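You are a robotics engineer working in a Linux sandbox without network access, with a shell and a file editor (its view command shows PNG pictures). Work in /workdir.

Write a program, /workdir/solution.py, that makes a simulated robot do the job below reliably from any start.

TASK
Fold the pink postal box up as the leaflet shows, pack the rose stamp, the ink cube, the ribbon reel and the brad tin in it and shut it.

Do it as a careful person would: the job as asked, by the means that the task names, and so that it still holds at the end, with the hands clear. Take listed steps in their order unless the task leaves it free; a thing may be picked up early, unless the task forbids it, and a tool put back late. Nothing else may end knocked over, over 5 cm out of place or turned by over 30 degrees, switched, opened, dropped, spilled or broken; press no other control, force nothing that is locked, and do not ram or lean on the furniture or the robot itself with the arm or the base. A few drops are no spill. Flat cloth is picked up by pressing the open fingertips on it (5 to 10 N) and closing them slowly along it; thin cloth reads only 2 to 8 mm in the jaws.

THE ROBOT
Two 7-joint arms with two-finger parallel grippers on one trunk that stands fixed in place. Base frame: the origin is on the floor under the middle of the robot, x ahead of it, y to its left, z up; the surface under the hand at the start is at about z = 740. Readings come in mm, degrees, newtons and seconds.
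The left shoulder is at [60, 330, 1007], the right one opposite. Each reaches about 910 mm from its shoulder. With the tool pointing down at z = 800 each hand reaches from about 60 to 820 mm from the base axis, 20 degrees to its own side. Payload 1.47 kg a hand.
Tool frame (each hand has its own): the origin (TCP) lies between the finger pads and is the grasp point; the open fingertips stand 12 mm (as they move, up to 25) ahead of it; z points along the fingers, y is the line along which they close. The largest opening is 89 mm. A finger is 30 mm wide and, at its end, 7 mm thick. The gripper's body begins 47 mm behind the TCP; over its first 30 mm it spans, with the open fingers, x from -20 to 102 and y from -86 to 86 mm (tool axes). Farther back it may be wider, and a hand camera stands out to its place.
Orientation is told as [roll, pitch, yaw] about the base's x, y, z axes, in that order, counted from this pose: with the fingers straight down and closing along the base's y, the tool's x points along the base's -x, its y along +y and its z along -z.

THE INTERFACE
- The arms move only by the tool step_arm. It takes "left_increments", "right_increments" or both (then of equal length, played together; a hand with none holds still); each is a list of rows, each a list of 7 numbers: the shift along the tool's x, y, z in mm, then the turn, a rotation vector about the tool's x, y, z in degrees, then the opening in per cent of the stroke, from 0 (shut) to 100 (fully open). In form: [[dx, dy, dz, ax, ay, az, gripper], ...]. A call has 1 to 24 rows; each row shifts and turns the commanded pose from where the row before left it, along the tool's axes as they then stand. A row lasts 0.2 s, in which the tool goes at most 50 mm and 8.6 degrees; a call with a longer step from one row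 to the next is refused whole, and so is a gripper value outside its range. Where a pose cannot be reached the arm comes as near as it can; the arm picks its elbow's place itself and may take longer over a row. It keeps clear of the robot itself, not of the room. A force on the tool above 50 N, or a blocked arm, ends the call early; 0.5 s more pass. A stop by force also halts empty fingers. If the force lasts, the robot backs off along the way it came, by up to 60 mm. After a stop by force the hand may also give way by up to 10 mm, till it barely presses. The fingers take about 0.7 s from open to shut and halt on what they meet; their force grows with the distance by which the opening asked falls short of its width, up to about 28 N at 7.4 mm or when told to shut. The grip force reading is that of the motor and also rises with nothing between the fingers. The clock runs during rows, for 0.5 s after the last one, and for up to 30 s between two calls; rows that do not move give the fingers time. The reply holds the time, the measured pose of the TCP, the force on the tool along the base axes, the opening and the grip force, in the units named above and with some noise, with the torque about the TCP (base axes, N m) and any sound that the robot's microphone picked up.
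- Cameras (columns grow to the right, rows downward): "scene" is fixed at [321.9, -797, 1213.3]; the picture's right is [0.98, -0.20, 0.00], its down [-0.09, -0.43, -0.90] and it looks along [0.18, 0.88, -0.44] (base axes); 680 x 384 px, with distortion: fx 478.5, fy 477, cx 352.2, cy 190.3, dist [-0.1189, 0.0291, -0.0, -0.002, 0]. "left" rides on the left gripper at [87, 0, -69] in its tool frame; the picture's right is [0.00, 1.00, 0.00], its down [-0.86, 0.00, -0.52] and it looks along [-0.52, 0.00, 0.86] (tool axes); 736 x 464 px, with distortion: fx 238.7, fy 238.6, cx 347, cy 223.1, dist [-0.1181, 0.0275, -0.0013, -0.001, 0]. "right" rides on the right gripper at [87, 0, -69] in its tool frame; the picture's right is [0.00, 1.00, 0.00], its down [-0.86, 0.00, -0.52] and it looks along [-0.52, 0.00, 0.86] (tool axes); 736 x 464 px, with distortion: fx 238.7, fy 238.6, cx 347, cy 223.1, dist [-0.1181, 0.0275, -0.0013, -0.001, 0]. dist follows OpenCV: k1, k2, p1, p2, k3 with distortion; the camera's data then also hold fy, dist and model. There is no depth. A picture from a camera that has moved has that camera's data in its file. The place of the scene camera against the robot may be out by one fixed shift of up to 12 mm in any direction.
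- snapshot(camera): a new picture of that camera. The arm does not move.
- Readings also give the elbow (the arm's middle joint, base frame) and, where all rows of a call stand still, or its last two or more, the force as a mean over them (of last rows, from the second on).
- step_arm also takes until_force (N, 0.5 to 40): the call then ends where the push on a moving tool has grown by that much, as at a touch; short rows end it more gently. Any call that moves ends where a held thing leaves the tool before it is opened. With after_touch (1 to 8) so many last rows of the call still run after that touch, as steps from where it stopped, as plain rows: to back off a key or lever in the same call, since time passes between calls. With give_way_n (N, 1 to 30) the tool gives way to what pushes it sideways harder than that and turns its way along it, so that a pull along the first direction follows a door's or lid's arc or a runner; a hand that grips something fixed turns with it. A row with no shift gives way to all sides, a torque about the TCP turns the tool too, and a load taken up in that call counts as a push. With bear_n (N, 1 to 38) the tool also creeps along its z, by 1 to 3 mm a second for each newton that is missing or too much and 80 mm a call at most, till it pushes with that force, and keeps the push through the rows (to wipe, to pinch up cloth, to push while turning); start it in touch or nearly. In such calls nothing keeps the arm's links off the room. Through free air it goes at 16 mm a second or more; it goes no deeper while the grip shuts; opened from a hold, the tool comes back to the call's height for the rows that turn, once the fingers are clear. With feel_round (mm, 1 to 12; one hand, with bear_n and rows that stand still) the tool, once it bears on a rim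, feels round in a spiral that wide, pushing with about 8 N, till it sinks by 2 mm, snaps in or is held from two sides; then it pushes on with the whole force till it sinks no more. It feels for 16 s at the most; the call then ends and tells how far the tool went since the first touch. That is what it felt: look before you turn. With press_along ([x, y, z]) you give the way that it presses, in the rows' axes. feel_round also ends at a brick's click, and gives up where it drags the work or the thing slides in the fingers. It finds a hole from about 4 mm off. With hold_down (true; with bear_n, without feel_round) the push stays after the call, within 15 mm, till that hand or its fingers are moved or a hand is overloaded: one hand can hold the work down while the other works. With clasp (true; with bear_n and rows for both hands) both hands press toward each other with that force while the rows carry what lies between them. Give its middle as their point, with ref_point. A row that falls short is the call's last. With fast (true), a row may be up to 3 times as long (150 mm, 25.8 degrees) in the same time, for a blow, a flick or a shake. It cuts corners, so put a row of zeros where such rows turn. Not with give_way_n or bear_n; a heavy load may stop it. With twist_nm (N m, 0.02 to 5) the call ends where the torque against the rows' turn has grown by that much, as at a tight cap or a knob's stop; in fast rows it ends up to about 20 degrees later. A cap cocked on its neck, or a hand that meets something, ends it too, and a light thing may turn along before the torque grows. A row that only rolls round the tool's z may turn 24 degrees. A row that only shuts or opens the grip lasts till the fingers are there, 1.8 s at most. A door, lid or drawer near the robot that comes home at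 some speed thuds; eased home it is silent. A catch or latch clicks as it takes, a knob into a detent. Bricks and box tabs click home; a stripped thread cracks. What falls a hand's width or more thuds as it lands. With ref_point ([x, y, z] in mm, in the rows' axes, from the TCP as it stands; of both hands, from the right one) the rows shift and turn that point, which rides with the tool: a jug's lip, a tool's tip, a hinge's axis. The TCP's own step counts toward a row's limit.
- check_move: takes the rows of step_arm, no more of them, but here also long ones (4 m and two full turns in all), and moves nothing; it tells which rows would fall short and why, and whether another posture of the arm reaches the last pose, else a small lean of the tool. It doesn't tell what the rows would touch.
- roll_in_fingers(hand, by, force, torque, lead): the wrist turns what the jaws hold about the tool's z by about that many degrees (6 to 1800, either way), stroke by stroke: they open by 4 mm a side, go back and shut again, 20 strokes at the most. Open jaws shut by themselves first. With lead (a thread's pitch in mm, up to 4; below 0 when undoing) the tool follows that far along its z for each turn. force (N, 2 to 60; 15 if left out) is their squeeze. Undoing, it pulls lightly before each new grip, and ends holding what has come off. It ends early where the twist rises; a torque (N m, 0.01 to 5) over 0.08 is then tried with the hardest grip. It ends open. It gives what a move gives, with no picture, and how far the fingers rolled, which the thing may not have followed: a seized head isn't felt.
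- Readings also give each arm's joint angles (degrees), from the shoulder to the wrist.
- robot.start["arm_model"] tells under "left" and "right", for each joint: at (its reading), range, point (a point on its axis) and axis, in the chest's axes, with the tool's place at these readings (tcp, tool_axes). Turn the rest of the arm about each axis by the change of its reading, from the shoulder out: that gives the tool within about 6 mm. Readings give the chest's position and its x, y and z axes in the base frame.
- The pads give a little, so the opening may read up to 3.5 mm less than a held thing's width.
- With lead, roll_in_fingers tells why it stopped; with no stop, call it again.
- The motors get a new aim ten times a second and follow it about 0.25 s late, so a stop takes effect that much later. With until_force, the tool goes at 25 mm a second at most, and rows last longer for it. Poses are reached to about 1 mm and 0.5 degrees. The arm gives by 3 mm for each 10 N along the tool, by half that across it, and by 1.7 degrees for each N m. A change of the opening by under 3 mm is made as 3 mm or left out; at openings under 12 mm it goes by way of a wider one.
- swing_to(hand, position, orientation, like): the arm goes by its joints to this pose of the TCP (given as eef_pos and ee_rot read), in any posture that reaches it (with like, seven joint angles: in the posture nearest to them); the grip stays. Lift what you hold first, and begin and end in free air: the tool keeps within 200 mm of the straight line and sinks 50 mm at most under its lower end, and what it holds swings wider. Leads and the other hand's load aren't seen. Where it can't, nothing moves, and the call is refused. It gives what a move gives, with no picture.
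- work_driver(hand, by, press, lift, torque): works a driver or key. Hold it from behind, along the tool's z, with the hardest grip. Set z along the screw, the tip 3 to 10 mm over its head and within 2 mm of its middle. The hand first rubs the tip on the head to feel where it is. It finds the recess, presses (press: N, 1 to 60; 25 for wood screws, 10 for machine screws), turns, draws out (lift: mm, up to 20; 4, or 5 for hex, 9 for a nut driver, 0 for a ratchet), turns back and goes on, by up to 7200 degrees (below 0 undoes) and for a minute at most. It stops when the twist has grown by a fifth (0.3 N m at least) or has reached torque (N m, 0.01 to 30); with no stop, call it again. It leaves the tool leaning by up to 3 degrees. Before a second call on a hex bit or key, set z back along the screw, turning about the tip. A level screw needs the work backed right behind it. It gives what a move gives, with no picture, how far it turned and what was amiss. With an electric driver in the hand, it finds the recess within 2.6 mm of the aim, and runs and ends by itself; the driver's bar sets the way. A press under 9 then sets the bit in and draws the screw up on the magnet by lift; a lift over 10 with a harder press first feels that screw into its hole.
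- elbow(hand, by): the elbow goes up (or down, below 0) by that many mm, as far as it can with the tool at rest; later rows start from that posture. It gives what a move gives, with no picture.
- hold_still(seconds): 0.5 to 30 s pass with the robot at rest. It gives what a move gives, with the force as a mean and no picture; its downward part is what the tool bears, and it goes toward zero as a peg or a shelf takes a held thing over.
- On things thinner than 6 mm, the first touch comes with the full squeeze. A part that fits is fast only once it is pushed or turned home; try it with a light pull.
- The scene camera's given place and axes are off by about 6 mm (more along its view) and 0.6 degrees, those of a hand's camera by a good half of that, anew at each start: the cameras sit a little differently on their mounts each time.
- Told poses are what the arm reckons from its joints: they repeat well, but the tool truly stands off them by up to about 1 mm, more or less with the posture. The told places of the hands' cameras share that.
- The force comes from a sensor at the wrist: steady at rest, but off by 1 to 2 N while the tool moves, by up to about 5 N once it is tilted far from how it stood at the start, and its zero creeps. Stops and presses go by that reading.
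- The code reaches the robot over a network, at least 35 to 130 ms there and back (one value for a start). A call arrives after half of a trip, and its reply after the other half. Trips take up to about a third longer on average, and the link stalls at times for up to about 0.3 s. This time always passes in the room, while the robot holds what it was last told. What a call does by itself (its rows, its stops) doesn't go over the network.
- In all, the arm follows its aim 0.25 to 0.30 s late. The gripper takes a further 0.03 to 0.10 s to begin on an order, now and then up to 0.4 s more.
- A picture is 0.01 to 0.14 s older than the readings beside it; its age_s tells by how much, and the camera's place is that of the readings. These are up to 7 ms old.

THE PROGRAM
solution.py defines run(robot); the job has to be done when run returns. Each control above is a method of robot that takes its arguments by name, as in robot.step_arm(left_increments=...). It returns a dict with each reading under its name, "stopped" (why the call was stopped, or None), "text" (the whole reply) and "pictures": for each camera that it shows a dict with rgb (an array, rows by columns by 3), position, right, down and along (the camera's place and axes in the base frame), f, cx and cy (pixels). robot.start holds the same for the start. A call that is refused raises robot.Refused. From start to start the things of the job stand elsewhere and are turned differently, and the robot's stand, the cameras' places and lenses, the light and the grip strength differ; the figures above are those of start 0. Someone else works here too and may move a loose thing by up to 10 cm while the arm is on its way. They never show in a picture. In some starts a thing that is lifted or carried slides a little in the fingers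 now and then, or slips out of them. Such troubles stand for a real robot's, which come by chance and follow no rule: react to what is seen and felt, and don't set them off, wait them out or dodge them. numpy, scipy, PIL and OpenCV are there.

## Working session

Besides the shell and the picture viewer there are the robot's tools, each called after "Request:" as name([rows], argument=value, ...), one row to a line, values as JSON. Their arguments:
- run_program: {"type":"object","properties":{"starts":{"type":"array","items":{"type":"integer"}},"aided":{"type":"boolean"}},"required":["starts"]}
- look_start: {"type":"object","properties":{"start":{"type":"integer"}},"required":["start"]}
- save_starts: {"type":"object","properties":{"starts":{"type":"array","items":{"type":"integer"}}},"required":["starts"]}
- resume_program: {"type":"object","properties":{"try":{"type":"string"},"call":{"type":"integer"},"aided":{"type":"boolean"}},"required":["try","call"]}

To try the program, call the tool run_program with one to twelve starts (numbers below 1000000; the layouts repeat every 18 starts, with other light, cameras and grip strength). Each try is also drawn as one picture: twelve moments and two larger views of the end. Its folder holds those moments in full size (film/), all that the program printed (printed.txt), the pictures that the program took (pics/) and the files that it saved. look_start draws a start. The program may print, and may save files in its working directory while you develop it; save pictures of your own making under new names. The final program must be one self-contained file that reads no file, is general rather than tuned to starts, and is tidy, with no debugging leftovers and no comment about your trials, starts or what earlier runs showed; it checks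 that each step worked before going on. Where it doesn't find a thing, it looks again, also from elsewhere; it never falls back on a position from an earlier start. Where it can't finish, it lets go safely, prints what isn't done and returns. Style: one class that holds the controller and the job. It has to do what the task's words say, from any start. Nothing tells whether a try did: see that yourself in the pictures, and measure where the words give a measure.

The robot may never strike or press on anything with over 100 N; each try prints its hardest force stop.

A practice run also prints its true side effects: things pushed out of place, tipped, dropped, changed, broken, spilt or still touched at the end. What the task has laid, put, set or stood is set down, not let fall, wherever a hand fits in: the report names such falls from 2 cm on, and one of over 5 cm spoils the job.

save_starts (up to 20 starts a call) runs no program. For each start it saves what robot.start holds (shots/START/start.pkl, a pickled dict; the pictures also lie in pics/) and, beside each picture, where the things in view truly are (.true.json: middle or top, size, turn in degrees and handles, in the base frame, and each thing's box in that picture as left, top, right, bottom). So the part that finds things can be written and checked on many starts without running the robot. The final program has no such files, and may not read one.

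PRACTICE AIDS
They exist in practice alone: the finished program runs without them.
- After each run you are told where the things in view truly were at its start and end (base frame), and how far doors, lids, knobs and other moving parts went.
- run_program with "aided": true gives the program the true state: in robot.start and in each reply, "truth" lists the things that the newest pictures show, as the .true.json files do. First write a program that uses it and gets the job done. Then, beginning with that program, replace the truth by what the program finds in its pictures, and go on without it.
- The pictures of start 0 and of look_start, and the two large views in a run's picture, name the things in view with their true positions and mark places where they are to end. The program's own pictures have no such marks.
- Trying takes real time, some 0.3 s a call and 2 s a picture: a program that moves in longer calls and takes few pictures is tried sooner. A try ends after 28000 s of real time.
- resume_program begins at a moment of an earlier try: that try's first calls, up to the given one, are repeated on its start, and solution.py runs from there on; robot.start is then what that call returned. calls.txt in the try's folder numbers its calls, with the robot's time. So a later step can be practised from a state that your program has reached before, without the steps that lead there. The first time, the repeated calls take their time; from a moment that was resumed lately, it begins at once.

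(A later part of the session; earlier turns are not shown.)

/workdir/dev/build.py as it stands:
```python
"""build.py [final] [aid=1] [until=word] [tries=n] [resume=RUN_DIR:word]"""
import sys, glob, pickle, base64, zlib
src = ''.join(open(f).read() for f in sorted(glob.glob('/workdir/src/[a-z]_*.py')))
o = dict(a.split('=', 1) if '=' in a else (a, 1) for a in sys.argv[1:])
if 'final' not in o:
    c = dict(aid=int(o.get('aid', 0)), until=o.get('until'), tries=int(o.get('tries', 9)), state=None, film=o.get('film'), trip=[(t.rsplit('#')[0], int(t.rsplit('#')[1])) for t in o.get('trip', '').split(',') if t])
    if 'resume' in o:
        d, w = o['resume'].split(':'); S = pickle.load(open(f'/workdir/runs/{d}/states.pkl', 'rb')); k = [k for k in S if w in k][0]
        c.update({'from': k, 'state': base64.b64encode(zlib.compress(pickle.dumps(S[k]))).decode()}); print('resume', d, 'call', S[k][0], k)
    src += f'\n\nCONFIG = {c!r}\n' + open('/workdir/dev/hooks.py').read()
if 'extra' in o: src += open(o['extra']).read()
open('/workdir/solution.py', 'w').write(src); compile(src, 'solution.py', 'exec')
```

```bash
cd /workdir; grep -E "DROP|SPOT|FAIL|STOP|SNAG|BACKOFF|take_up|RESULT" runs/097_start113/log.txt | cut -c1-170 | head -120
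```

```text
  SPOT 410 rose stamp [384.5 -35.3  85.5] [382.0, -36.0, 753.0] -92.0 tilt 0 
  SPOT 410 ink cube [449.  -38.3   0. ] [450.0, -39.0, 753.0] 178.0 tilt 0 
  SPOT 410 ribbon reel [378.5  33.7   0. ] [382.0, 32.0, 753.0] 44.0 tilt 0 
  SPOT 410 brad tin [452.   29.2   0. ] [453.0, 30.0, 753.0] -9.0 tilt 0 
  SPOT 413 rose stamp [381.5 -38.3  85.5] [382.0, -36.0, 753.0] -92.0 tilt 0 
416 lower<take_up:975 K-32.9,-40.2,7.7 g44 |  
417 grip<take_up:977 K-32.7,-40.2,7.5 g36 |  
  DROPPED 423 rose stamp 6 (array([135.8, -33.6,  10. ]), -92.0, 180)
  SPOT 432 rose stamp [550. -45.  81.] [550.0, -42.0, 750.0] -92.0 tilt 180 
  SPOT 436 rose stamp [548.5 -39.   85.5] [550.0, -42.0, 750.0] -92.0 tilt 180 
439 lower<take_up:975 K133.3,-34.4,5.6 g50 |  
440 grip<take_up:977 K133.3,-34.4,3.9 g36 |  
445 set_down:1008 K-33.0,-34.9,6.9 g36 |  STOP touch
  SPOT 450 rose stamp [381.4 -31.3  85.5] [382.0, -35.0, 753.0] -92.0 tilt 180 
  SPOT 450 ink cube [448.9 -40.3  85.5] [450.0, -38.0, 753.0] 178.0 tilt 0 
  SPOT 450 ribbon reel [381.4  30.2   0. ] [382.0, 33.0, 753.0] 44.0 tilt 0 
  SPOT 450 brad tin [451.9  28.7   0. ] [453.0, 30.0, 753.0] -9.0 tilt 0 
  SPOT 453 ink cube [448.9 -40.3  85.5] [450.0, -38.0, 753.0] 178.0 tilt 0 
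456 lower<take_up:975 K33.7,-39.3,7.2 g43 |  
457 grip<take_up:977 K34.3,-39.3,7.0 g35 |  
  DROPPED 463 ink cube -5 (array([ 68. , -31.9,  20. ]), 167.0, 90)
  SPOT 472 ink cube None [483.0, -34.0, 760.0] 167.0 tilt 90 BAD
  SPOT 490 ink cube [481. -33.  18.] [483.0, -34.0, 760.0] 167.0 tilt 90 
  SPOT 494 ink cube None [483.0, -34.0, 760.0] 167.0 tilt 90 BAD
  SPOT 497 ink cube [478.  -36.   40.5] [483.0, -34.0, 760.0] 167.0 tilt 90 
  SPOT 500 ink cube [472.  -39.   40.5] [483.0, -34.0, 760.0] 167.0 tilt 90 BAD
503 lower<take_up:975 K57.8,-36.7,50.0 g43 |  STOP touch
504 lower<take_up:975 K57.9,-36.7,64.9 g43 |  
  BACKOFF
  SPOT 519 ink cube None [484.0, -34.0, 760.0] 168.0 tilt 90 BAD
  SPOT 535 ink cube [481. -30.  81.] [484.0, -34.0, 760.0] 168.0 tilt 90 
  SPOT 539 ink cube [484.  -34.5   0. ] [484.0, -34.0, 760.0] 168.0 tilt 90 
542 lower<take_up:975 K68.6,-33.4,52.1 g43 |  STOP touch
543 lower<take_up:975 K66.9,-33.1,62.3 g43 |  
  BACKOFF
  SPOT 559 ink cube None [484.0, -33.0, 760.0] 168.0 tilt 90 BAD
  SPOT 575 ink cube [481. -33.  18.] [484.0, -33.0, 760.0] 168.0 tilt 90 
  SPOT 579 ink cube None [484.0, -33.0, 760.0] 168.0 tilt 90 BAD
  SPOT 582 ink cube [478.  -36.   40.5] [484.0, -33.0, 760.0] 168.0 tilt 90 BAD
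  SPOT 585 ink cube [470.5 -40.5  40.5] [484.0, -33.0, 760.0] 168.0 tilt 90 BAD
588 lower<take_up:975 K54.1,-40.0,51.7 g43 | @420,2,-2,0  STOP touch
589 lower<take_up:975 K54.3,-40.6,63.5 g43 |  
  BACKOFF
  SPOT 604 ink cube None [485.0, -33.0, 760.0] 168.0 tilt 90 BAD
  SPOT 620 ink cube [484. -30.  18.] [485.0, -33.0, 760.0] 168.0 tilt 90 
  SPOT 624 ink cube [475.  -34.5  40.5] [485.0, -33.0, 760.0] 168.0 tilt 90 BAD
  SPOT 627 ink cube [473.5 -22.5  49.5] [485.0, -33.0, 760.0] 168.0 tilt 90 BAD
630 lower<take_up:975 K56.9,-21.6,51.8 g43 |  STOP touch
631 lower<take_up:975 K54.4,-21.9,60.9 g43 |  
  BACKOFF
  SPOT 646 ink cube None [485.0, -33.0, 760.0] 168.0 tilt 90 BAD
  SPOT 662 ink cube [481. -27.  81.] [485.0, -33.0, 760.0] 168.0 tilt 90 BAD
  SPOT 666 ink cube None [485.0, -33.0, 760.0] 168.0 tilt 90 BAD
  SPOT 669 ink cube [478.  -33.   40.5] [485.0, -33.0, 760.0] 168.0 tilt 90 BAD
  SPOT 672 ink cube [484.  -25.5  13.5] [485.0, -33.0, 760.0] 168.0 tilt 90 BAD
  SPOT 675 ink cube [488.5 -30.    0. ] [485.0, -33.0, 760.0] 168.0 tilt 90 
  SPOT 680 ink cube None [485.0, -33.0, 760.0] 168.0 tilt 90 BAD
  SPOT 683 ink cube [478.  -33.   40.5] [485.0, -33.0, 760.0] 168.0 tilt 90 BAD
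  BACKOFF
  SPOT 698 ink cube None [485.0, -33.0, 760.0] 168.0 tilt 90 BAD
  SPOT 714 ink cube [484. -30.  18.] [485.0, -33.0, 760.0] 168.0 tilt 90 
  SPOT 718 ink cube [475.  -34.5  40.5] [485.0, -33.0, 760.0] 168.0 tilt 90 BAD
  SPOT 721 ink cube [484. -39.  72.] [485.0, -33.0, 760.0] 168.0 tilt 90 BAD
  SPOT 724 ink cube [484. -36.  81.] [485.0, -33.0, 760.0] 168.0 tilt 90 
727 lower<take_up:975 K68.1,-36.2,50.0 g43 |  STOP touch
728 lower<take_up:975 K67.8,-35.4,63.9 g43 |  
  BACKOFF
  SPOT 744 ink cube None [485.0, -33.0, 760.0] 168.0 tilt 90 BAD
  SPOT 760 ink cube [484. -30.  18.] [485.0, -33.0, 760.0] 168.0 tilt 90 
  SPOT 764 ink cube [475.  -34.5  45. ] [485.0, -33.0, 760.0] 168.0 tilt 90 BAD
  SPOT 769 ink cube [484. -39.  72.] [485.0, -33.0, 760.0] 168.0 tilt 90 BAD
  SPOT 772 ink cube [484.  -34.5  85.5] [485.0, -33.0, 760.0] 168.0 tilt 90 
  SPOT 776 ink cube None [485.0, -33.0, 760.0] 168.0 tilt 90 BAD
  SPOT 779 ink cube [478.  -33.   40.5] [485.0, -33.0, 760.0] 168.0 tilt 90 BAD
  BACKOFF
  SPOT 794 ink cube None [485.0, -33.0, 760.0] 168.0 tilt 90 BAD
  SPOT 810 ink cube [484. -30.  18.] [485.0, -33.0, 760.0] 168.0 tilt 90 
  SPOT 814 ink cube None [485.0, -33.0, 760.0] 168.0 tilt 90 BAD
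  SPOT 817 ink cube [481.  -34.5  40.5] [485.0, -33.0, 760.0] 168.0 tilt 90 
  SPOT 820 ink cube [484. -39.  72.] [485.0, -33.0, 760.0] 168.0 tilt 90 BAD
  SPOT 823 ink cube [484.  -34.5  85.5] [485.0, -33.0, 760.0] 168.0 tilt 90 
  SPOT 827 ink cube None [485.0, -33.0, 760.0] 168.0 tilt 90 BAD
  SPOT 830 ink cube [478.  -33.   40.5] [485.0, -33.0, 760.0] 168.0 tilt 90 BAD
  FAILED could not ink cube: the ink cube is not where it was
  SPOT 833 ribbon reel [384.9  38.8   0. ] [384.0, 33.0, 753.0] 44.0 tilt 0 
  SPOT 836 ribbon reel [378.9  38.8   0. ] [384.0, 33.0, 753.0] 44.0 tilt 0 BAD
839 lower<take_up:975 F-41.8,36.1,9.9 g58 |  
840 grip<take_up:977 F-42.0,36.2,8.3 g50 |  
  DROPPED 846 ribbon reel -7 (array([68.5, 25.4, 45. ]), 73.0, 76)
  SPOT 855 ink cube None [485.0, -33.0, 760.0] 169.0 tilt 90 BAD
  SPOT 855 ribbon reel None [488.0, 25.0, 785.0] 73.0 tilt 76 BAD
  SPOT 871 ink cube [481. -27.  81.] [485.0, -33.0, 760.0] 169.0 tilt 90 BAD
  SPOT 871 ribbon reel [496.  24.   0.] [488.0, 25.0, 785.0] 73.0 tilt 76 BAD
  SPOT 875 ribbon reel [473.5  30.    0. ] [488.0, 25.0, 785.0] 73.0 tilt 76 BAD
  SPOT 878 ribbon reel [482.5  24.    0. ] [488.0, 25.0, 785.0] 73.0 tilt 76 
881 lower<take_up:975 K64.4,24.5,41.9 g70 |  STOP touch
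882 lower<take_up:975 K64.4,25.5,72.2 g70 |  
  BACKOFF
  SPOT 897 ink cube None [485.0, -32.0, 760.0] 168.0 tilt 90 BAD
  SPOT 897 ribbon reel None [488.0, 26.0, 785.0] 73.0 tilt 76 BAD
  SPOT 913 ink cube [484. -30.  18.] [485.0, -32.0, 760.0] 168.0 tilt 90 
  SPOT 913 ribbon reel [496.  24.   0.] [488.0, 26.0, 785.0] 73.0 tilt 76 BAD
  SPOT 917 ribbon reel [475.   31.5   0. ] [488.0, 26.0, 785.0] 73.0 tilt 76 BAD
  SPOT 920 ribbon reel [484.  30.   0.] [488.0, 26.0, 785.0] 73.0 tilt 76 
  SPOT 924 ribbon reel None [488.0, 26.0, 785.0] 73.0 tilt 76 BAD
  SPOT 927 ribbon reel [490.  24.   0.] [488.0, 26.0, 785.0] 73.0 tilt 76 
930 lower<take_up:975 K68.9,24.6,58.6 g58 |  STOP touch
931 lower<take_up:975 K68.3,23.9,69.0 g58 |  
  BACKOFF
  SPOT 947 ink cube None [485.0, -32.0, 760.0] 168.0 tilt 90 BAD
  SPOT 947 ribbon reel None [488.0, 26.0, 785.0] 73.0 tilt 76 BAD
  SPOT 963 ink cube [484. -30.  18.] [485.0, -32.0, 760.0] 168.0 tilt 90 
  SPOT 963 ribbon reel [496.  24.   0.] [488.0, 26.0, 785.0] 73.0 tilt 76 BAD
  SPOT 967 ribbon reel [475.   31.5   0. ] [488.0, 26.0, 785.0] 73.0 tilt 76 BAD
  SPOT 970 ribbon reel [482.5  27.    0. ] [488.0, 26.0, 785.0] 73.0 tilt 76 
973 lower<take_up:975 K64.3,26.6,48.4 f-0,-1,2 g70 |  STOP touch
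974 lower<take_up:975 K63.7,26.0,71.1 g71 |  
  BACKOFF
  SPOT 989 ink cube None [485.0, -32.0, 760.0] 168.0 tilt 90 BAD
  SPOT 989 ribbon reel None [488.0, 26.0, 785.0] 73.0 tilt 76 BAD
```

```bash
cd /workdir; python3 dev/build.py final; cp solution.py dev/final_098.py; python3 -m pyflakes solution.py 2>/dev/null; awk 'length>112' solution.py | wc -l
```

```text
0
```

Request:
run_program(starts=[140,141,142,143,144,145,146,147,148,149])

```text
start 140: the program ran to its end; ended at 828 s after 475 calls; force stops 0; side effects: none; picture: runs/098_start140/film.png
truly, at the start (base frame, mm): pink postal box middle [409.0, -170.0, 741.0], turned 174.0 degrees; rose stamp middle [608.0, 122.0, 750.0], turned -33.0 degrees; pink postal box inside top [409.0, -171.0, 743.0], turned 174.0 degrees; ink cube middle [568.0, 57.0, 750.0], turned 0.0 degrees; ribbon reel middle [586.0, -186.0, 750.0], turned -23.0 degrees; brad tin middle [593.0, -383.0, 750.0], turned 88.0 degrees; pink postal box inner wall middle [425.0, -6.0, 741.0], turned to 0.0 degrees (shut 90.0, open 0.0); pink postal box wall top middle [422.0, -34.0, 741.0], turned to -0.0 degrees (shut 90.0, open 0.0); pink postal box front wall middle [419.0, -63.0, 741.0], turned to -0.0 degrees (shut 90.0, open 0.0); pink postal box left front ear middle [526.0, -73.0, 741.0], turned to -0.0 degrees (shut 90.0, open 0.0); pink postal box left back ear middle [505.0, -286.0, 741.0], turned to 0.0 degrees (shut 90.0, open 0.0); pink postal box left lid wing middle [485.0, -390.0, 741.0], turned to 0.0 degrees (shut 90.0, open 0.0); pink postal box right front ear middle [313.0, -52.0, 741.0], turned to -0.0 degrees (shut 90.0, open 0.0); pink postal box back wall middle [398.0, -276.0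, 741.0], turned to -0.0 degrees (shut 90.0, open 0.0); feed table middle [404.0, 330.0, 765.0], turned -90.0 degrees; pink postal box lid middle [389.0, -378.0, 741.0], turned to 0.0 degrees (shut 90.0, open 0.0)
truly, at the end (base frame, mm): pink postal box middle [417.0, 11.0, 741.0], turned 178.0 degrees; pink postal box wall top middle [420.0, 89.0, 793.0], turned to 89.9 degrees (shut 90.0, open 0.0); pink postal box front wall middle [420.0, 92.0, 767.0], turned to 89.4 degrees (shut 90.0, open 0.0); pink postal box back wall middle [415.0, -72.0, 767.0], turned to 87.6 degrees (shut 90.0, open 0.0); pink postal box inner wall middle [420.0, 85.0, 767.0], turned to 89.3 degrees (shut 90.0, open 0.0); pink postal box lid flap middle [420.0, 81.0, 769.0], turned to 86.4 degrees (shut 90.0, open 0.0); pink postal box lid middle [417.0, 3.0, 791.0], turned to 93.3 degrees (shut 90.0, open 0.0); pink postal box left lid wing middle [494.0, 4.0, 771.0], turned to 91.1 degrees (shut 90.0, open 0.0); pink postal box left side middle [498.0, 8.0, 767.0], turned to 91.3 degrees (shut 90.0, open 0.0); feed table middle [404.0, 330.0, 765.0], turned -90.0 degrees; pink postal box right side middle [337.0, 13.0, 767.0], turned to 91.3 degrees (shut 90.0, open 0.0); bridge plate middle [504.0, 360.0, 755.0], turned -90.0 degrees; crank middle [299.0, 365.0, 750.0], turned 0.0 degrees; postal box leaflet middle [749.0, -160.0, 873.0], turned -92.0 degrees; feed table middle [404.0, 460.0, 765.0], turned -90.0 degrees; thumb nut middle [289.0, 500.0, 747.0], turned -90.0 degrees
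truly, parts that move: pink postal box inner wall turns from 90 (shut) to 0 (open) degrees: 0 at the start, 0 to 138.6 on the way, 89.3 at the end; pink postal box wall top turns from 90 (shut) to 0 (open) degrees: -0 at the start, -0 to 94.9 on the way, 89.9 at the end; pink postal box front wall turns from 90 (shut) to 0 (open) degrees: -0 at the start, -0.2 to 90.6 on the way, 89.4 at the end; pink postal box left front ear turns from 90 (shut) to 0 (open) degrees: -0 at the start, -74.9 to 156.5 on the way, 89.6 at the end; pink postal box left back ear turns from 90 (shut) to 0 (open) degrees: 0 at the start, -74.9 to 154.8 on the way, 89.5 at the end; pink postal box left lid wing turns from 90 (shut) to 0 (open) degrees: 0 at the start, -0.2 to 153.9 on the way, 91.1 at the end; pink postal box right front ear turns from 90 (shut) to 0 (open) degrees: -0 at the start, -71.7 to 157.4 on the way, 89.6 at the end; pink postal box back wall turns from 90 (shut) to 0 (open) degrees: -0 at the start, -1.7 to 90.5 on the way, 87.6 at the end
The box is folded, packed and shut.

start 141: the program ran to its end; ended at 723 s after 436 calls; force stops 0; side effects: none; picture: runs/098_start141/film.png
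truly, at the start (base frame, mm): pink postal box middle [400.0, 9.0, 741.0], turned -178.0 degrees; rose stamp middle [636.0, -146.0, 750.0], turned -5.0 degrees; pink postal box inside top [400.0, 8.0, 743.0], turned -178.0 degrees; ink cube middle [584.0, 6.0, 750.0], turned 98.0 degrees; ribbon reel middle [597.0, -264.0, 750.0], turned 55.0 degrees; brad tin middle [643.0, -401.0, 750.0], turned -150.0 degrees; pink postal box lid flap middle [414.0, -297.0, 741.0], turned to 0.0 degrees (shut 90.0, open 0.0); pink postal box lid middle [409.0, -200.0, 741.0], turned to 0.0 degrees (shut 90.0, open 0.0); pink postal box front wall middle [396.0, 116.0, 741.0], turned to -0.0 degrees (shut 90.0, open 0.0); pink postal box wall top middle [394.0, 145.0, 741.0], turned to -0.0 degrees (shut 90.0, open 0.0); pink postal box inner wall middle [393.0, 174.0, 741.0], turned to -0.0 degrees (shut 90.0, open 0.0); pink postal box left lid wing middle [506.0, -199.0, 741.0], turned to 0.0 degrees (shut 90.0, open 0.0); pink postal box right front ear middle [289.0, 112.0, 741.0], turned to -0.0 degrees (shut 90.0, open 0.0); pink postal box right lid wing middle [313.0, -207.0, 741.0], turned to 0.0 degrees (shut 90.0, open 0.0); pink postal box right side middle [293.0, 5.0, 741.0], turned to -0.0 degrees (shut 90.0, open 0.0); pink postal box left front ear middle [503.0, 121.0, 741.0], turned to -0.0 degrees (shut 90.0, open 0.0)
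truly, at the end (base frame, mm): pink postal box middle [422.0, 14.0, 741.0], turned 179.0 degrees; pink postal box wall top middle [424.0, 93.0, 793.0], turned to 89.4 degrees (shut 90.0, open 0.0); pink postal box front wall middle [424.0, 96.0, 767.0], turned to 89.4 degrees (shut 90.0, open 0.0); pink postal box lid flap middle [423.0, 85.0, 771.0], turned to 87.0 degrees (shut 90.0, open 0.0); pink postal box inner wall middle [423.0, 89.0, 767.0], turned to 89.8 degrees (shut 90.0, open 0.0); pink postal box back wall middle [419.0, -68.0, 767.0], turned to 87.5 degrees (shut 90.0, open 0.0); pink postal box lid middle [421.0, 7.0, 792.0], turned to 92.7 degrees (shut 90.0, open 0.0); pink postal box left lid wing middle [498.0, 8.0, 772.0], turned to 91.5 degrees (shut 90.0, open 0.0); pink postal box left side middle [502.0, 12.0, 767.0], turned to 91.3 degrees (shut 90.0, open 0.0); pink postal box right lid wing middle [345.0, 12.0, 772.0], turned to 92.2 degrees (shut 90.0, open 0.0); pink postal box right side middle [341.0, 16.0, 767.0], turned to 91.2 degrees (shut 90.0, open 0.0); feed table middle [454.0, 380.0, 765.0], turned -90.0 degrees; crank middle [349.0, 415.0, 750.0], turned 0.0 degrees; bridge plate middle [554.0, 410.0, 755.0], turned -90.0 degrees; feed table middle [454.0, 510.0, 765.0], turned -90.0 degrees; postal box leaflet middle [808.0, -62.0, 873.0], turned -90.0 degrees
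truly, parts that move: pink postal box lid flap turns from 90 (shut) to 0 (open) degrees: 0 at the start, -50 to 113.4 on the way, 87 at the end; pink postal box lid turns from 90 (shut) to 0 (open) degrees: 0 at the start, -3.3 to 92.7 on the way, 92.7 at the end; pink postal box front wall turns from 90 (shut) to 0 (open) degrees: -0 at the start, -0.2 to 90.6 on the way, 89.4 at the end; pink postal box wall top turns from 90 (shut) to 0 (open) degrees: -0 at the start, -0 to 94.5 on the way, 89.4 at the end; pink postal box inner wall turns from 90 (shut) to 0 (open) degrees: -0 at the start, -0 to 139.3 on the way, 89.8 at the end; pink postal box left lid wing turns from 90 (shut) to 0 (open) degrees: 0 at the start, -0.2 to 154.8 on the way, 91.5 at the end; pink postal box right front ear turns from 90 (shut) to 0 (open) degrees: -0 at the start, -71.5 to 156.4 on the way, 89.6 at the end; pink postal box right lid wing turns from 90 (shut) to 0 (open) degrees: 0 at the start, 0 to 155.8 on the way, 92.2 at the end
The box is folded, packed and shut.

start 142: the program ran to its end; ended at 760 s after 464 calls; force stops 0; side effects: none; picture: runs/098_start142/film.png
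truly, at the start (base frame, mm): pink postal box middle [466.0, -192.0, 741.0], turned -157.0 degrees; rose stamp middle [656.0, 136.0, 750.0], turned 93.0 degrees; pink postal box inside top [467.0, -194.0, 743.0], turned -157.0 degrees; ink cube middle [639.0, -13.0, 750.0], turned 67.0 degrees; ribbon reel middle [631.0, -81.0, 750.0], turned -80.0 degrees; brad tin middle [651.0, -287.0, 750.0], turned -55.0 degrees; pink postal box right lid wing middle [462.0, -426.0, 741.0], turned to 0.0 degrees (shut 90.0, open 0.0); pink postal box lid middle [549.0, -384.0, 741.0], turned to 0.0 degrees (shut 90.0, open 0.0); pink postal box lid flap middle [588.0, -474.0, 741.0], turned to 0.0 degrees (shut 90.0, open 0.0); pink postal box right back ear middle [410.0, -333.0, 741.0], turned to 0.0 degrees (shut 90.0, open 0.0); pink postal box back wall middle [509.0, -291.0, 741.0], turned to -0.0 degrees (shut 90.0, open 0.0); feed table middle [454.0, 460.0, 765.0], turned -90.0 degrees; pink postal box left lid wing middle [639.0, -349.0, 741.0], turned to 0.0 degrees (shut 90.0, open 0.0); thumb nut middle [339.0, 560.0, 747.0], turned -90.0 degrees; thumb nut middle [339.0, 500.0, 747.0], turned -90.0 degrees; pink postal box left back ear middle [607.0, -248.0, 741.0], turned to 0.0 degrees (shut 90.0, open 0.0)
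truly, at the end (base frame, mm): pink postal box middle [416.0, 13.0, 741.0], turned 177.0 degrees; pink postal box wall top middle [420.0, 92.0, 793.0], turned to 88.9 degrees (shut 90.0, open 0.0); pink postal box front wall middle [420.0, 95.0, 767.0], turned to 89.4 degrees (shut 90.0, open 0.0); pink postal box back wall middle [412.0, -69.0, 767.0], turned to 87.6 degrees (shut 90.0, open 0.0); pink postal box lid flap middle [419.0, 83.0, 770.0], turned to 86.6 degrees (shut 90.0, open 0.0); pink postal box inner wall middle [420.0, 88.0, 767.0], turned to 90.3 degrees (shut 90.0, open 0.0); pink postal box lid middle [416.0, 6.0, 792.0], turned to 93.1 degrees (shut 90.0, open 0.0); pink postal box left lid wing middle [492.0, 5.0, 772.0], turned to 91.7 degrees (shut 90.0, open 0.0); pink postal box left side middle [497.0, 9.0, 767.0], turned to 91.3 degrees (shut 90.0, open 0.0); feed table middle [454.0, 330.0, 765.0], turned -90.0 degrees; pink postal box right lid wing middle [340.0, 13.0, 772.0], turned to 92.4 degrees (shut 90.0, open 0.0); pink postal box right side middle [335.0, 17.0, 767.0], turned to 91.3 degrees (shut 90.0, open 0.0); crank middle [349.0, 365.0, 750.0], turned 0.0 degrees; bridge plate middle [554.0, 360.0, 755.0], turned -90.0 degrees; feed table middle [454.0, 460.0, 765.0], turned -90.0 degrees; thumb nut middle [339.0, 500.0, 747.0], turned -90.0 degrees
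truly, parts that move: pink postal box right lid wing turns from 90 (shut) to 0 (open) degrees: 0 at the start, 0 to 156.1 on the way, 92.4 at the end; pink postal box lid turns from 90 (shut) to 0 (open) degrees: 0 at the start, -4.6 to 93.1 on the way, 93.1 at the end; pink postal box lid flap turns from 90 (shut) to 0 (open) degrees: 0 at the start, -47.7 to 113.4 on the way, 86.6 at the end; pink postal box right back ear turns from 90 (shut) to 0 (open) degrees: 0 at the start, -73.3 to 157.3 on the way, 89.5 at the end; pink postal box back wall turns from 90 (shut) to 0 (open) degrees: -0 at the start, -1.7 to 90.5 on the way, 87.6 at the end; pink postal box left lid wing turns from 90 (shut) to 0 (open) degrees: 0 at the start, -0.1 to 155.1 on the way, 91.7 at the end; pink postal box left back ear turns from 90 (shut) to 0 (open) degrees: 0 at the start, -74.9 to 157.2 on the way, 89.5 at the end; pink postal box right side turns from 90 (shut) to 0 (open) degrees: -0 at the start, -0 to 159.3 on the way, 91.3 at the end
The box is folded, packed and shut.

start 143: the program ran to its end; ended at 701 s after 438 calls; force stops 0; side effects: none; picture: runs/098_start143/film.png
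truly, at the start (base frame, mm): pink postal box middle [414.0, 24.0, 741.0], turned -171.0 degrees; rose stamp middle [601.0, -68.0, 750.0], turned 28.0 degrees; pink postal box inside top [415.0, 23.0, 743.0], turned -171.0 degrees; ink cube middle [623.0, 87.0, 750.0], turned 8.0 degrees; ribbon reel middle [641.0, -158.0, 750.0], turned 55.0 degrees; brad tin middle [613.0, -347.0, 750.0], turned 116.0 degrees; pink postal box front wall middle [397.0, 130.0, 741.0], turned to -0.0 degrees (shut 90.0, open 0.0); pink postal box left front ear middle [503.0, 148.0, 741.0], turned to -0.0 degrees (shut 90.0, open 0.0); pink postal box wall top middle [393.0, 159.0, 741.0], turned to -0.0 degrees (shut 90.0, open 0.0); pink postal box left side middle [520.0, 42.0, 741.0], turned to -0.0 degrees (shut 90.0, open 0.0); pink postal box inner wall middle [388.0, 187.0, 741.0], turned to -0.0 degrees (shut 90.0, open 0.0); pink postal box right front ear middle [292.0, 113.0, 741.0], turned to -0.0 degrees (shut 90.0, open 0.0); pink postal box right side middle [309.0, 7.0, 741.0], turned to -0.0 degrees (shut 90.0, open 0.0); pink postal box back wall middle [432.0, -82.0, 741.0], turned to -0.0 degrees (shut 90.0, open 0.0); pink postal box left back ear middle [537.0, -64.0, 741.0], turned to 0.0 degrees (shut 90.0, open 0.0); pink postal box right lid wing middle [353.0, -201.0, 741.0], turned to 0.0 degrees (shut 90.0, open 0.0)
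truly, at the end (base frame, mm): pink postal box middle [405.0, 56.0, 741.0], turned 179.0 degrees; pink postal box wall top middle [407.0, 135.0, 793.0], turned to 90.1 degrees (shut 90.0, open 0.0); pink postal box front wall middle [407.0, 138.0, 767.0], turned to 89.4 degrees (shut 90.0, open 0.0); pink postal box lid flap middle [407.0, 126.0, 770.0], turned to 86.7 degrees (shut 90.0, open 0.0); pink postal box inner wall middle [407.0, 131.0, 767.0], turned to 89.1 degrees (shut 90.0, open 0.0); pink postal box back wall middle [404.0, -26.0, 767.0], turned to 87.6 degrees (shut 90.0, open 0.0); pink postal box lid middle [405.0, 49.0, 792.0], turned to 93.0 degrees (shut 90.0, open 0.0); pink postal box left lid wing middle [482.0, 51.0, 772.0], turned to 91.7 degrees (shut 90.0, open 0.0); pink postal box left side middle [486.0, 55.0, 767.0], turned to 91.3 degrees (shut 90.0, open 0.0); pink postal box right side middle [324.0, 58.0, 767.0], turned to 91.3 degrees (shut 90.0, open 0.0); feed table middle [454.0, 380.0, 765.0], turned -90.0 degrees; crank middle [349.0, 415.0, 750.0], turned 0.0 degrees; bridge plate middle [554.0, 410.0, 755.0], turned -90.0 degrees; feed table middle [454.0, 510.0, 765.0], turned -90.0 degrees; postal box leaflet middle [805.0, -122.0, 873.0], turned -87.0 degrees; thumb nut middle [339.0, 550.0, 747.0], turned -90.0 degrees
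truly, parts that move: pink postal box front wall turns from 90 (shut) to 0 (open) degrees: -0 at the start, -0.2 to 90.6 on the way, 89.4 at the end; pink postal box left front ear turns from 90 (shut) to 0 (open) degrees: -0 at the start, -74.6 to 155.8 on the way, 89.6 at the end; pink postal box wall top turns from 90 (shut) to 0 (open) degrees: -0 at the start, -0 to 94.9 on the way, 90.1 at the end; pink postal box left side turns from 90 (shut) to 0 (open) degrees: -0 at the start, -0 to 159.8 on the way, 91.3 at the end; pink postal box inner wall turns from 90 (shut) to 0 (open) degrees: -0 at the start, -0 to 138.5 on the way, 89.1 at the end; pink postal box right front ear turns from 90 (shut) to 0 (open) degrees: -0 at the start, -72.8 to 157 on the way, 89.6 at the end; pink postal box right side turns from 90 (shut) to 0 (open) degrees: -0 at the start, -0 to 159.2 on the way, 91.3 at the end; pink postal box back wall turns from 90 (shut) to 0 (open) degrees: -0 at the start, -1.6 to 90.5 on the way, 87.6 at the end
The box is folded, packed and shut.

start 144: the program ran to its end; ended at 678 s after 404 calls; force stops 0; side effects: none; picture: runs/098_start144/film.png
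truly, at the start (base frame, mm): pink postal box middle [439.0, -4.0, 741.0], turned -164.0 degrees; rose stamp middle [595.0, 272.0, 750.0], turned 115.0 degrees; pink postal box inside top [440.0, -6.0, 743.0], turned -164.0 degrees; ink cube middle [636.0, 68.0, 750.0], turned -111.0 degrees; ribbon reel middle [673.0, -29.0, 750.0], turned 141.0 degrees; brad tin middle [655.0, -295.0, 750.0], turned -135.0 degrees; pink postal box lid flap middle [525.0, -299.0, 741.0], turned to 0.0 degrees (shut 90.0, open 0.0); pink postal box lid middle [498.0, -205.0, 741.0], turned to 0.0 degrees (shut 90.0, open 0.0); pink postal box right lid wing middle [406.0, -235.0, 741.0], turned to 0.0 degrees (shut 90.0, open 0.0); pink postal box inner wall middle [393.0, 154.0, 741.0], turned to -0.0 degrees (shut 90.0, open 0.0); pink postal box left lid wing middle [592.0, -181.0, 741.0], turned to 0.0 degrees (shut 90.0, open 0.0); pink postal box wall top middle [401.0, 126.0, 741.0], turned to -0.0 degrees (shut 90.0, open 0.0); pink postal box front wall middle [409.0, 99.0, 741.0], turned to -0.0 degrees (shut 90.0, open 0.0); pink postal box left front ear middle [511.0, 129.0, 741.0], turned to -0.0 degrees (shut 90.0, open 0.0); pink postal box back wall middle [469.0, -107.0, 741.0], turned to -0.0 degrees (shut 90.0, open 0.0); pink postal box right back ear middle [366.0, -137.0, 741.0], turned to 0.0 degrees (shut 90.0, open 0.0)
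truly, at the end (base frame, mm): pink postal box middle [416.0, 11.0, 741.0], turned -179.0 degrees; pink postal box wall top middle [414.0, 89.0, 793.0], turned to 89.5 degrees (shut 90.0, open 0.0); pink postal box front wall middle [414.0, 93.0, 767.0], turned to 89.4 degrees (shut 90.0, open 0.0); pink postal box lid flap middle [414.0, 81.0, 770.0], turned to 86.8 degrees (shut 90.0, open 0.0); pink postal box back wall middle [418.0, -72.0, 767.0], turned to 87.6 degrees (shut 90.0, open 0.0); pink postal box inner wall middle [414.0, 86.0, 767.0], turned to 89.7 degrees (shut 90.0, open 0.0); pink postal box lid middle [416.0, 4.0, 792.0], turned to 92.9 degrees (shut 90.0, open 0.0); pink postal box left lid wing middle [492.0, 9.0, 772.0], turned to 92.4 degrees (shut 90.0, open 0.0); pink postal box left side middle [497.0, 13.0, 767.0], turned to 91.3 degrees (shut 90.0, open 0.0); pink postal box right side middle [335.0, 9.0, 767.0], turned to 91.2 degrees (shut 90.0, open 0.0); feed table middle [454.0, 430.0, 765.0], turned -90.0 degrees; crank middle [349.0, 465.0, 750.0], turned 0.0 degrees; bridge plate middle [554.0, 460.0, 755.0], turned -90.0 degrees; postal box leaflet middle [830.0, -13.0, 873.0], turned -89.0 degrees; feed table middle [454.0, 560.0, 765.0], turned -90.0 degrees
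truly, parts that move: pink postal box lid flap turns from 90 (shut) to 0 (open) degrees: 0 at the start, -48.4 to 113.6 on the way, 86.8 at the end; pink postal box lid turns from 90 (shut) to 0 (open) degrees: 0 at the start, -3.6 to 92.9 on the way, 92.9 at the end; pink postal box right lid wing turns from 90 (shut) to 0 (open) degrees: 0 at the start, -0.2 to 156.5 on the way, 92.6 at the end; pink postal box inner wall turns from 90 (shut) to 0 (open) degrees: -0 at the start, -0 to 138.4 on the way, 89.7 at the end; pink postal box left lid wing turns from 90 (shut) to 0 (open) degrees: 0 at the start, -0.3 to 156.1 on the way, 92.4 at the end; pink postal box wall top turns from 90 (shut) to 0 (open) degrees: -0 at the start, -0 to 95 on the way, 89.5 at the end; pink postal box front wall turns from 90 (shut) to 0 (open) degrees: -0 at the start, -0.2 to 90.6 on the way, 89.4 at the end; pink postal box left front ear turns from 90 (shut) to 0 (open) degrees: -0 at the start, -73.8 to 155.5 on the way, 89.6 at the end
The box is folded, packed and shut.

start 145: the program ran to its end; ended at 722 s after 419 calls; force stops 0; side effects: none; picture: runs/098_start145/film.png
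truly, at the start (base frame, mm): pink postal box middle [442.0, 17.0, 741.0], turned -179.0 degrees; rose stamp middle [641.0, 232.0, 750.0], turned -138.0 degrees; pink postal box inside top [442.0, 16.0, 743.0], turned -179.0 degrees; ink cube middle [660.0, 6.0, 750.0], turned 48.0 degrees; ribbon reel middle [619.0, -164.0, 750.0], turned 63.0 degrees; brad tin middle [712.0, -252.0, 750.0], turned -145.0 degrees; pink postal box lid middle [447.0, -192.0, 741.0], turned to 0.0 degrees (shut 90.0, open 0.0); pink postal box front wall middle [440.0, 125.0, 741.0], turned to -0.0 degrees (shut 90.0, open 0.0); pink postal box wall top middle [439.0, 153.0, 741.0], turned to -0.0 degrees (shut 90.0, open 0.0); pink postal box inner wall middle [438.0, 182.0, 741.0], turned to -0.0 degrees (shut 90.0, open 0.0); pink postal box back wall middle [445.0, -90.0, 741.0], turned to -0.0 degrees (shut 90.0, open 0.0); pink postal box right lid wing middle [351.0, -197.0, 741.0], turned to 0.0 degrees (shut 90.0, open 0.0); pink postal box left front ear middle [547.0, 127.0, 741.0], turned to -0.0 degrees (shut 90.0, open 0.0); pink postal box left lid wing middle [544.0, -193.0, 741.0], turned to 0.0 degrees (shut 90.0, open 0.0); pink postal box right back ear middle [338.0, -92.0, 741.0], turned to 0.0 degrees (shut 90.0, open 0.0); pink postal box right front ear middle [333.0, 122.0, 741.0], turned to -0.0 degrees (shut 90.0, open 0.0)
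truly, at the end (base frame, mm): pink postal box wall top middle [435.0, 109.0, 793.0], turned to 89.2 degrees (shut 90.0, open 0.0); pink postal box front wall middle [435.0, 112.0, 767.0], turned to 89.4 degrees (shut 90.0, open 0.0); pink postal box back wall middle [437.0, -52.0, 767.0], turned to 87.6 degrees (shut 90.0, open 0.0); pink postal box inner wall middle [435.0, 105.0, 767.0], turned to 90.0 degrees (shut 90.0, open 0.0); pink postal box lid flap middle [435.0, 100.0, 768.0], turned to 86.2 degrees (shut 90.0, open 0.0); pink postal box lid middle [436.0, 23.0, 791.0], turned to 93.5 degrees (shut 90.0, open 0.0); pink postal box left lid wing middle [513.0, 27.0, 771.0], turned to 91.8 degrees (shut 90.0, open 0.0); pink postal box left side middle [517.0, 31.0, 767.0], turned to 91.3 degrees (shut 90.0, open 0.0); pink postal box right side middle [355.0, 29.0, 767.0], turned to 91.3 degrees (shut 90.0, open 0.0); feed table middle [454.0, 430.0, 765.0], turned -90.0 degrees; bridge plate middle [554.0, 460.0, 755.0], turned -90.0 degrees; crank middle [349.0, 465.0, 750.0], turned 0.0 degrees; postal box leaflet middle [830.0, 65.0, 873.0], turned -91.0 degrees; feed table middle [454.0, 560.0, 765.0], turned -90.0 degrees
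truly, parts that move: pink postal box lid turns from 90 (shut) to 0 (open) degrees: 0 at the start, -3.4 to 93.5 on the way, 93.5 at the end; pink postal box front wall turns from 90 (shut) to 0 (open) degrees: -0 at the start, -0.2 to 90.6 on the way, 89.4 at the end; pink postal box wall top turns from 90 (shut) to 0 (open) degrees: -0 at the start, -0 to 94.8 on the way, 89.2 at the end; pink postal box inner wall turns from 90 (shut) to 0 (open) degrees: -0 at the start, -0 to 140.3 on the way, 90 at the end; pink postal box back wall turns from 90 (shut) to 0 (open) degrees: -0 at the start, -1.4 to 90.5 on the way, 87.6 at the end; pink postal box right lid wing turns from 90 (shut) to 0 (open) degrees: 0 at the start, 0 to 156.3 on the way, 92.7 at the end; pink postal box left front ear turns from 90 (shut) to 0 (open) degrees: -0 at the start, -75.2 to 156.4 on the way, 89.6 at the end; pink postal box left lid wing turns from 90 (shut) to 0 (open) degrees: 0 at the start, 0 to 154.9 on the way, 91.8 at the end
The box is folded, packed and shut.

start 146: the program ran to its end; ended at 767 s after 444 calls; force stops 1, the hardest at 50 N; side effects: none; picture: runs/098_start146/film.png
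truly, at the start (base frame, mm): pink postal box middle [513.0, 88.0, 741.0], turned 131.0 degrees; rose stamp middle [665.0, -80.0, 750.0], turned -15.0 degrees; pink postal box inside top [511.0, 87.0, 743.0], turned 131.0 degrees; ink cube middle [741.0, -27.0, 750.0], turned 69.0 degrees; ribbon reel middle [673.0, -290.0, 750.0], turned 68.0 degrees; brad tin middle [750.0, -93.0, 750.0], turned -173.0 degrees; pink postal box right side middle [442.0, 169.0, 741.0], turned to 0.0 degrees (shut 90.0, open 0.0); pink postal box right back ear middle [362.0, 99.0, 741.0], turned to 0.0 degrees (shut 90.0, open 0.0); pink postal box left lid wing middle [416.0, -124.0, 741.0], turned to 0.0 degrees (shut 90.0, open 0.0); pink postal box right front ear middle [523.0, 240.0, 741.0], turned to -0.0 degrees (shut 90.0, open 0.0); pink postal box back wall middle [432.0, 18.0, 741.0], turned to -0.0 degrees (shut 90.0, open 0.0); pink postal box front wall middle [593.0, 159.0, 741.0], turned to -0.0 degrees (shut 90.0, open 0.0); pink postal box left back ear middle [502.0, -62.0, 741.0], turned to 0.0 degrees (shut 90.0, open 0.0); pink postal box wall top middle [615.0, 178.0, 741.0], turned to 0.0 degrees (shut 90.0, open 0.0); pink postal box right lid wing middle [289.0, 22.0, 741.0], turned to 0.0 degrees (shut 90.0, open 0.0); pink postal box left side middle [583.0, 8.0, 741.0], turned to -0.0 degrees (shut 90.0, open 0.0)
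truly, at the end (base frame, mm): pink postal box middle [440.0, 16.0, 741.0], turned 180.0 degrees; pink postal box wall top middle [440.0, 94.0, 793.0], turned to 88.7 degrees (shut 90.0, open 0.0); pink postal box lid flap middle [440.0, 86.0, 772.0], turned to 87.4 degrees (shut 90.0, open 0.0); pink postal box front wall middle [440.0, 98.0, 767.0], turned to 89.4 degrees (shut 90.0, open 0.0); pink postal box inner wall middle [440.0, 91.0, 767.0], turned to 90.5 degrees (shut 90.0, open 0.0); pink postal box back wall middle [440.0, -67.0, 767.0], turned to 87.5 degrees (shut 90.0, open 0.0); pink postal box lid middle [440.0, 9.0, 793.0], turned to 92.3 degrees (shut 90.0, open 0.0); pink postal box left lid wing middle [516.0, 12.0, 773.0], turned to 92.4 degrees (shut 90.0, open 0.0); pink postal box left side middle [521.0, 16.0, 767.0], turned to 91.3 degrees (shut 90.0, open 0.0); pink postal box right lid wing middle [364.0, 12.0, 773.0], turned to 92.2 degrees (shut 90.0, open 0.0); pink postal box right side middle [359.0, 16.0, 767.0], turned to 91.2 degrees (shut 90.0, open 0.0); feed table middle [554.0, 430.0, 765.0], turned -90.0 degrees; crank middle [449.0, 465.0, 750.0], turned 0.0 degrees; bridge plate middle [654.0, 460.0, 755.0], turned -90.0 degrees; feed table middle [554.0, 560.0, 765.0], turned -90.0 degrees
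truly, parts that move: pink postal box right side turns from 90 (shut) to 0 (open) degrees: 0 at the start, 0 to 158.1 on the way, 91.2 at the end; pink postal box right back ear turns from 90 (shut) to 0 (open) degrees: 0 at the start, -69.3 to 159 on the way, 89.5 at the end; pink postal box left lid wing turns from 90 (shut) to 0 (open) degrees: 0 at the start, 0 to 156.2 on the way, 92.4 at the end; pink postal box right front ear turns from 90 (shut) to 0 (open) degrees: -0 at the start, -69.3 to 157.2 on the way, 89.6 at the end; pink postal box back wall turns from 90 (shut) to 0 (open) degrees: -0 at the start, -1.3 to 90.5 on the way, 87.5 at the end; pink postal box front wall turns from 90 (shut) to 0 (open) degrees: -0 at the start, -0.2 to 90.6 on the way, 89.4 at the end; pink postal box left back ear turns from 90 (shut) to 0 (open) degrees: 0 at the start, -73.9 to 156.1 on the way, 89.5 at the end; pink postal box wall top turns from 90 (shut) to 0 (open) degrees: 0 at the start, 0 to 93.9 on the way, 88.7 at the end
The box is folded, packed and shut.

start 147: the program ran to its end; ended at 735 s after 434 calls; force stops 0; side effects: none; picture: runs/098_start147/film.png
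truly, at the start (base frame, mm): pink postal box middle [470.0, -68.0, 741.0], turned 4.0 degrees; rose stamp middle [642.0, 53.0, 750.0], turned -157.0 degrees; pink postal box inside top [470.0, -66.0, 743.0], turned 4.0 degrees; ink cube middle [654.0, -149.0, 750.0], turned 173.0 degrees; ribbon reel middle [643.0, -89.0, 750.0], turned 174.0 degrees; brad tin middle [644.0, -270.0, 750.0], turned -132.0 degrees; pink postal box left front ear middle [372.0, -183.0, 741.0], turned to -0.0 degrees (shut 90.0, open 0.0); pink postal box left back ear middle [356.0, 30.0, 741.0], turned to 0.0 degrees (shut 90.0, open 0.0); pink postal box wall top middle [481.0, -204.0, 741.0], turned to -0.0 degrees (shut 90.0, open 0.0); pink postal box inner wall middle [483.0, -232.0, 741.0], turned to 0.0 degrees (shut 90.0, open 0.0); pink postal box front wall middle [479.0, -175.0, 741.0], turned to -0.0 degrees (shut 90.0, open 0.0); pink postal box left lid wing middle [358.0, 137.0, 741.0], turned to 0.0 degrees (shut 90.0, open 0.0); pink postal box back wall middle [462.0, 39.0, 741.0], turned to -0.0 degrees (shut 90.0, open 0.0); pink postal box lid middle [455.0, 141.0, 741.0], turned to 0.0 degrees (shut 90.0, open 0.0); pink postal box left side middle [364.0, -76.0, 741.0], turned to -0.0 degrees (shut 90.0, open 0.0); pink postal box lid flap middle [447.0, 238.0, 741.0], turned to 0.0 degrees (shut 90.0, open 0.0)
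truly, at the end (base frame, mm): pink postal box middle [409.0, -56.0, 741.0], turned 6.0 degrees; pink postal box wall top middle [417.0, -134.0, 793.0], turned to 89.8 degrees (shut 90.0, open 0.0); pink postal box lid flap middle [417.0, -125.0, 774.0], turned to 87.8 degrees (shut 90.0, open 0.0); pink postal box front wall middle [418.0, -137.0, 767.0], turned to 89.4 degrees (shut 90.0, open 0.0); pink postal box back wall middle [400.0, 27.0, 767.0], turned to 87.5 degrees (shut 90.0, open 0.0); pink postal box inner wall middle [417.0, -130.0, 767.0], turned to 89.4 degrees (shut 90.0, open 0.0); pink postal box lid middle [408.0, -48.0, 793.0], turned to 91.8 degrees (shut 90.0, open 0.0); pink postal box right lid wing middle [484.0, -44.0, 774.0], turned to 92.7 degrees (shut 90.0, open 0.0); pink postal box right side middle [490.0, -47.0, 767.0], turned to 91.3 degrees (shut 90.0, open 0.0); pink postal box left lid wing middle [333.0, -60.0, 774.0], turned to 92.2 degrees (shut 90.0, open 0.0); pink postal box left side middle [329.0, -64.0, 767.0], turned to 91.3 degrees (shut 90.0, open 0.0); feed table middle [454.0, 430.0, 765.0], turned -90.0 degrees; postal box leaflet middle [796.0, -23.0, 873.0], turned -92.0 degrees; crank middle [349.0, 465.0, 750.0], turned 0.0 degrees; bridge plate middle [554.0, 460.0, 755.0], turned -90.0 degrees
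truly, parts that move: pink postal box left front ear turns from 90 (shut) to 0 (open) degrees: -0 at the start, -71.5 to 156.1 on the way, 89.6 at the end; pink postal box left back ear turns from 90 (shut) to 0 (open) degrees: 0 at the start, -71.5 to 154.8 on the way, 89.5 at the end; pink postal box wall top turns from 90 (shut) to 0 (open) degrees: -0 at the start, -0 to 94.6 on the way, 89.8 at the end; pink postal box inner wall turns from 90 (shut) to 0 (open) degrees: 0 at the start, 0 to 138.4 on the way, 89.4 at the end; pink postal box front wall turns from 90 (shut) to 0 (open) degrees: -0 at the start, -0.2 to 90.6 on the way, 89.4 at the end; pink postal box left lid wing turns from 90 (shut) to 0 (open) degrees: 0 at the start, -0.2 to 155.5 on the way, 92.2 at the end; pink postal box back wall turns from 90 (shut) to 0 (open) degrees: -0 at the start, -1.8 to 90.5 on the way, 87.5 at the end; pink postal box lid turns from 90 (shut) to 0 (open) degrees: 0 at the start, -3.9 to 91.8 on the way, 91.8 at the end
The box is folded, packed and shut.

start 148: the program ran to its end; ended at 675 s after 416 calls; force stops 0; side effects: none; picture: runs/098_start148/film.png
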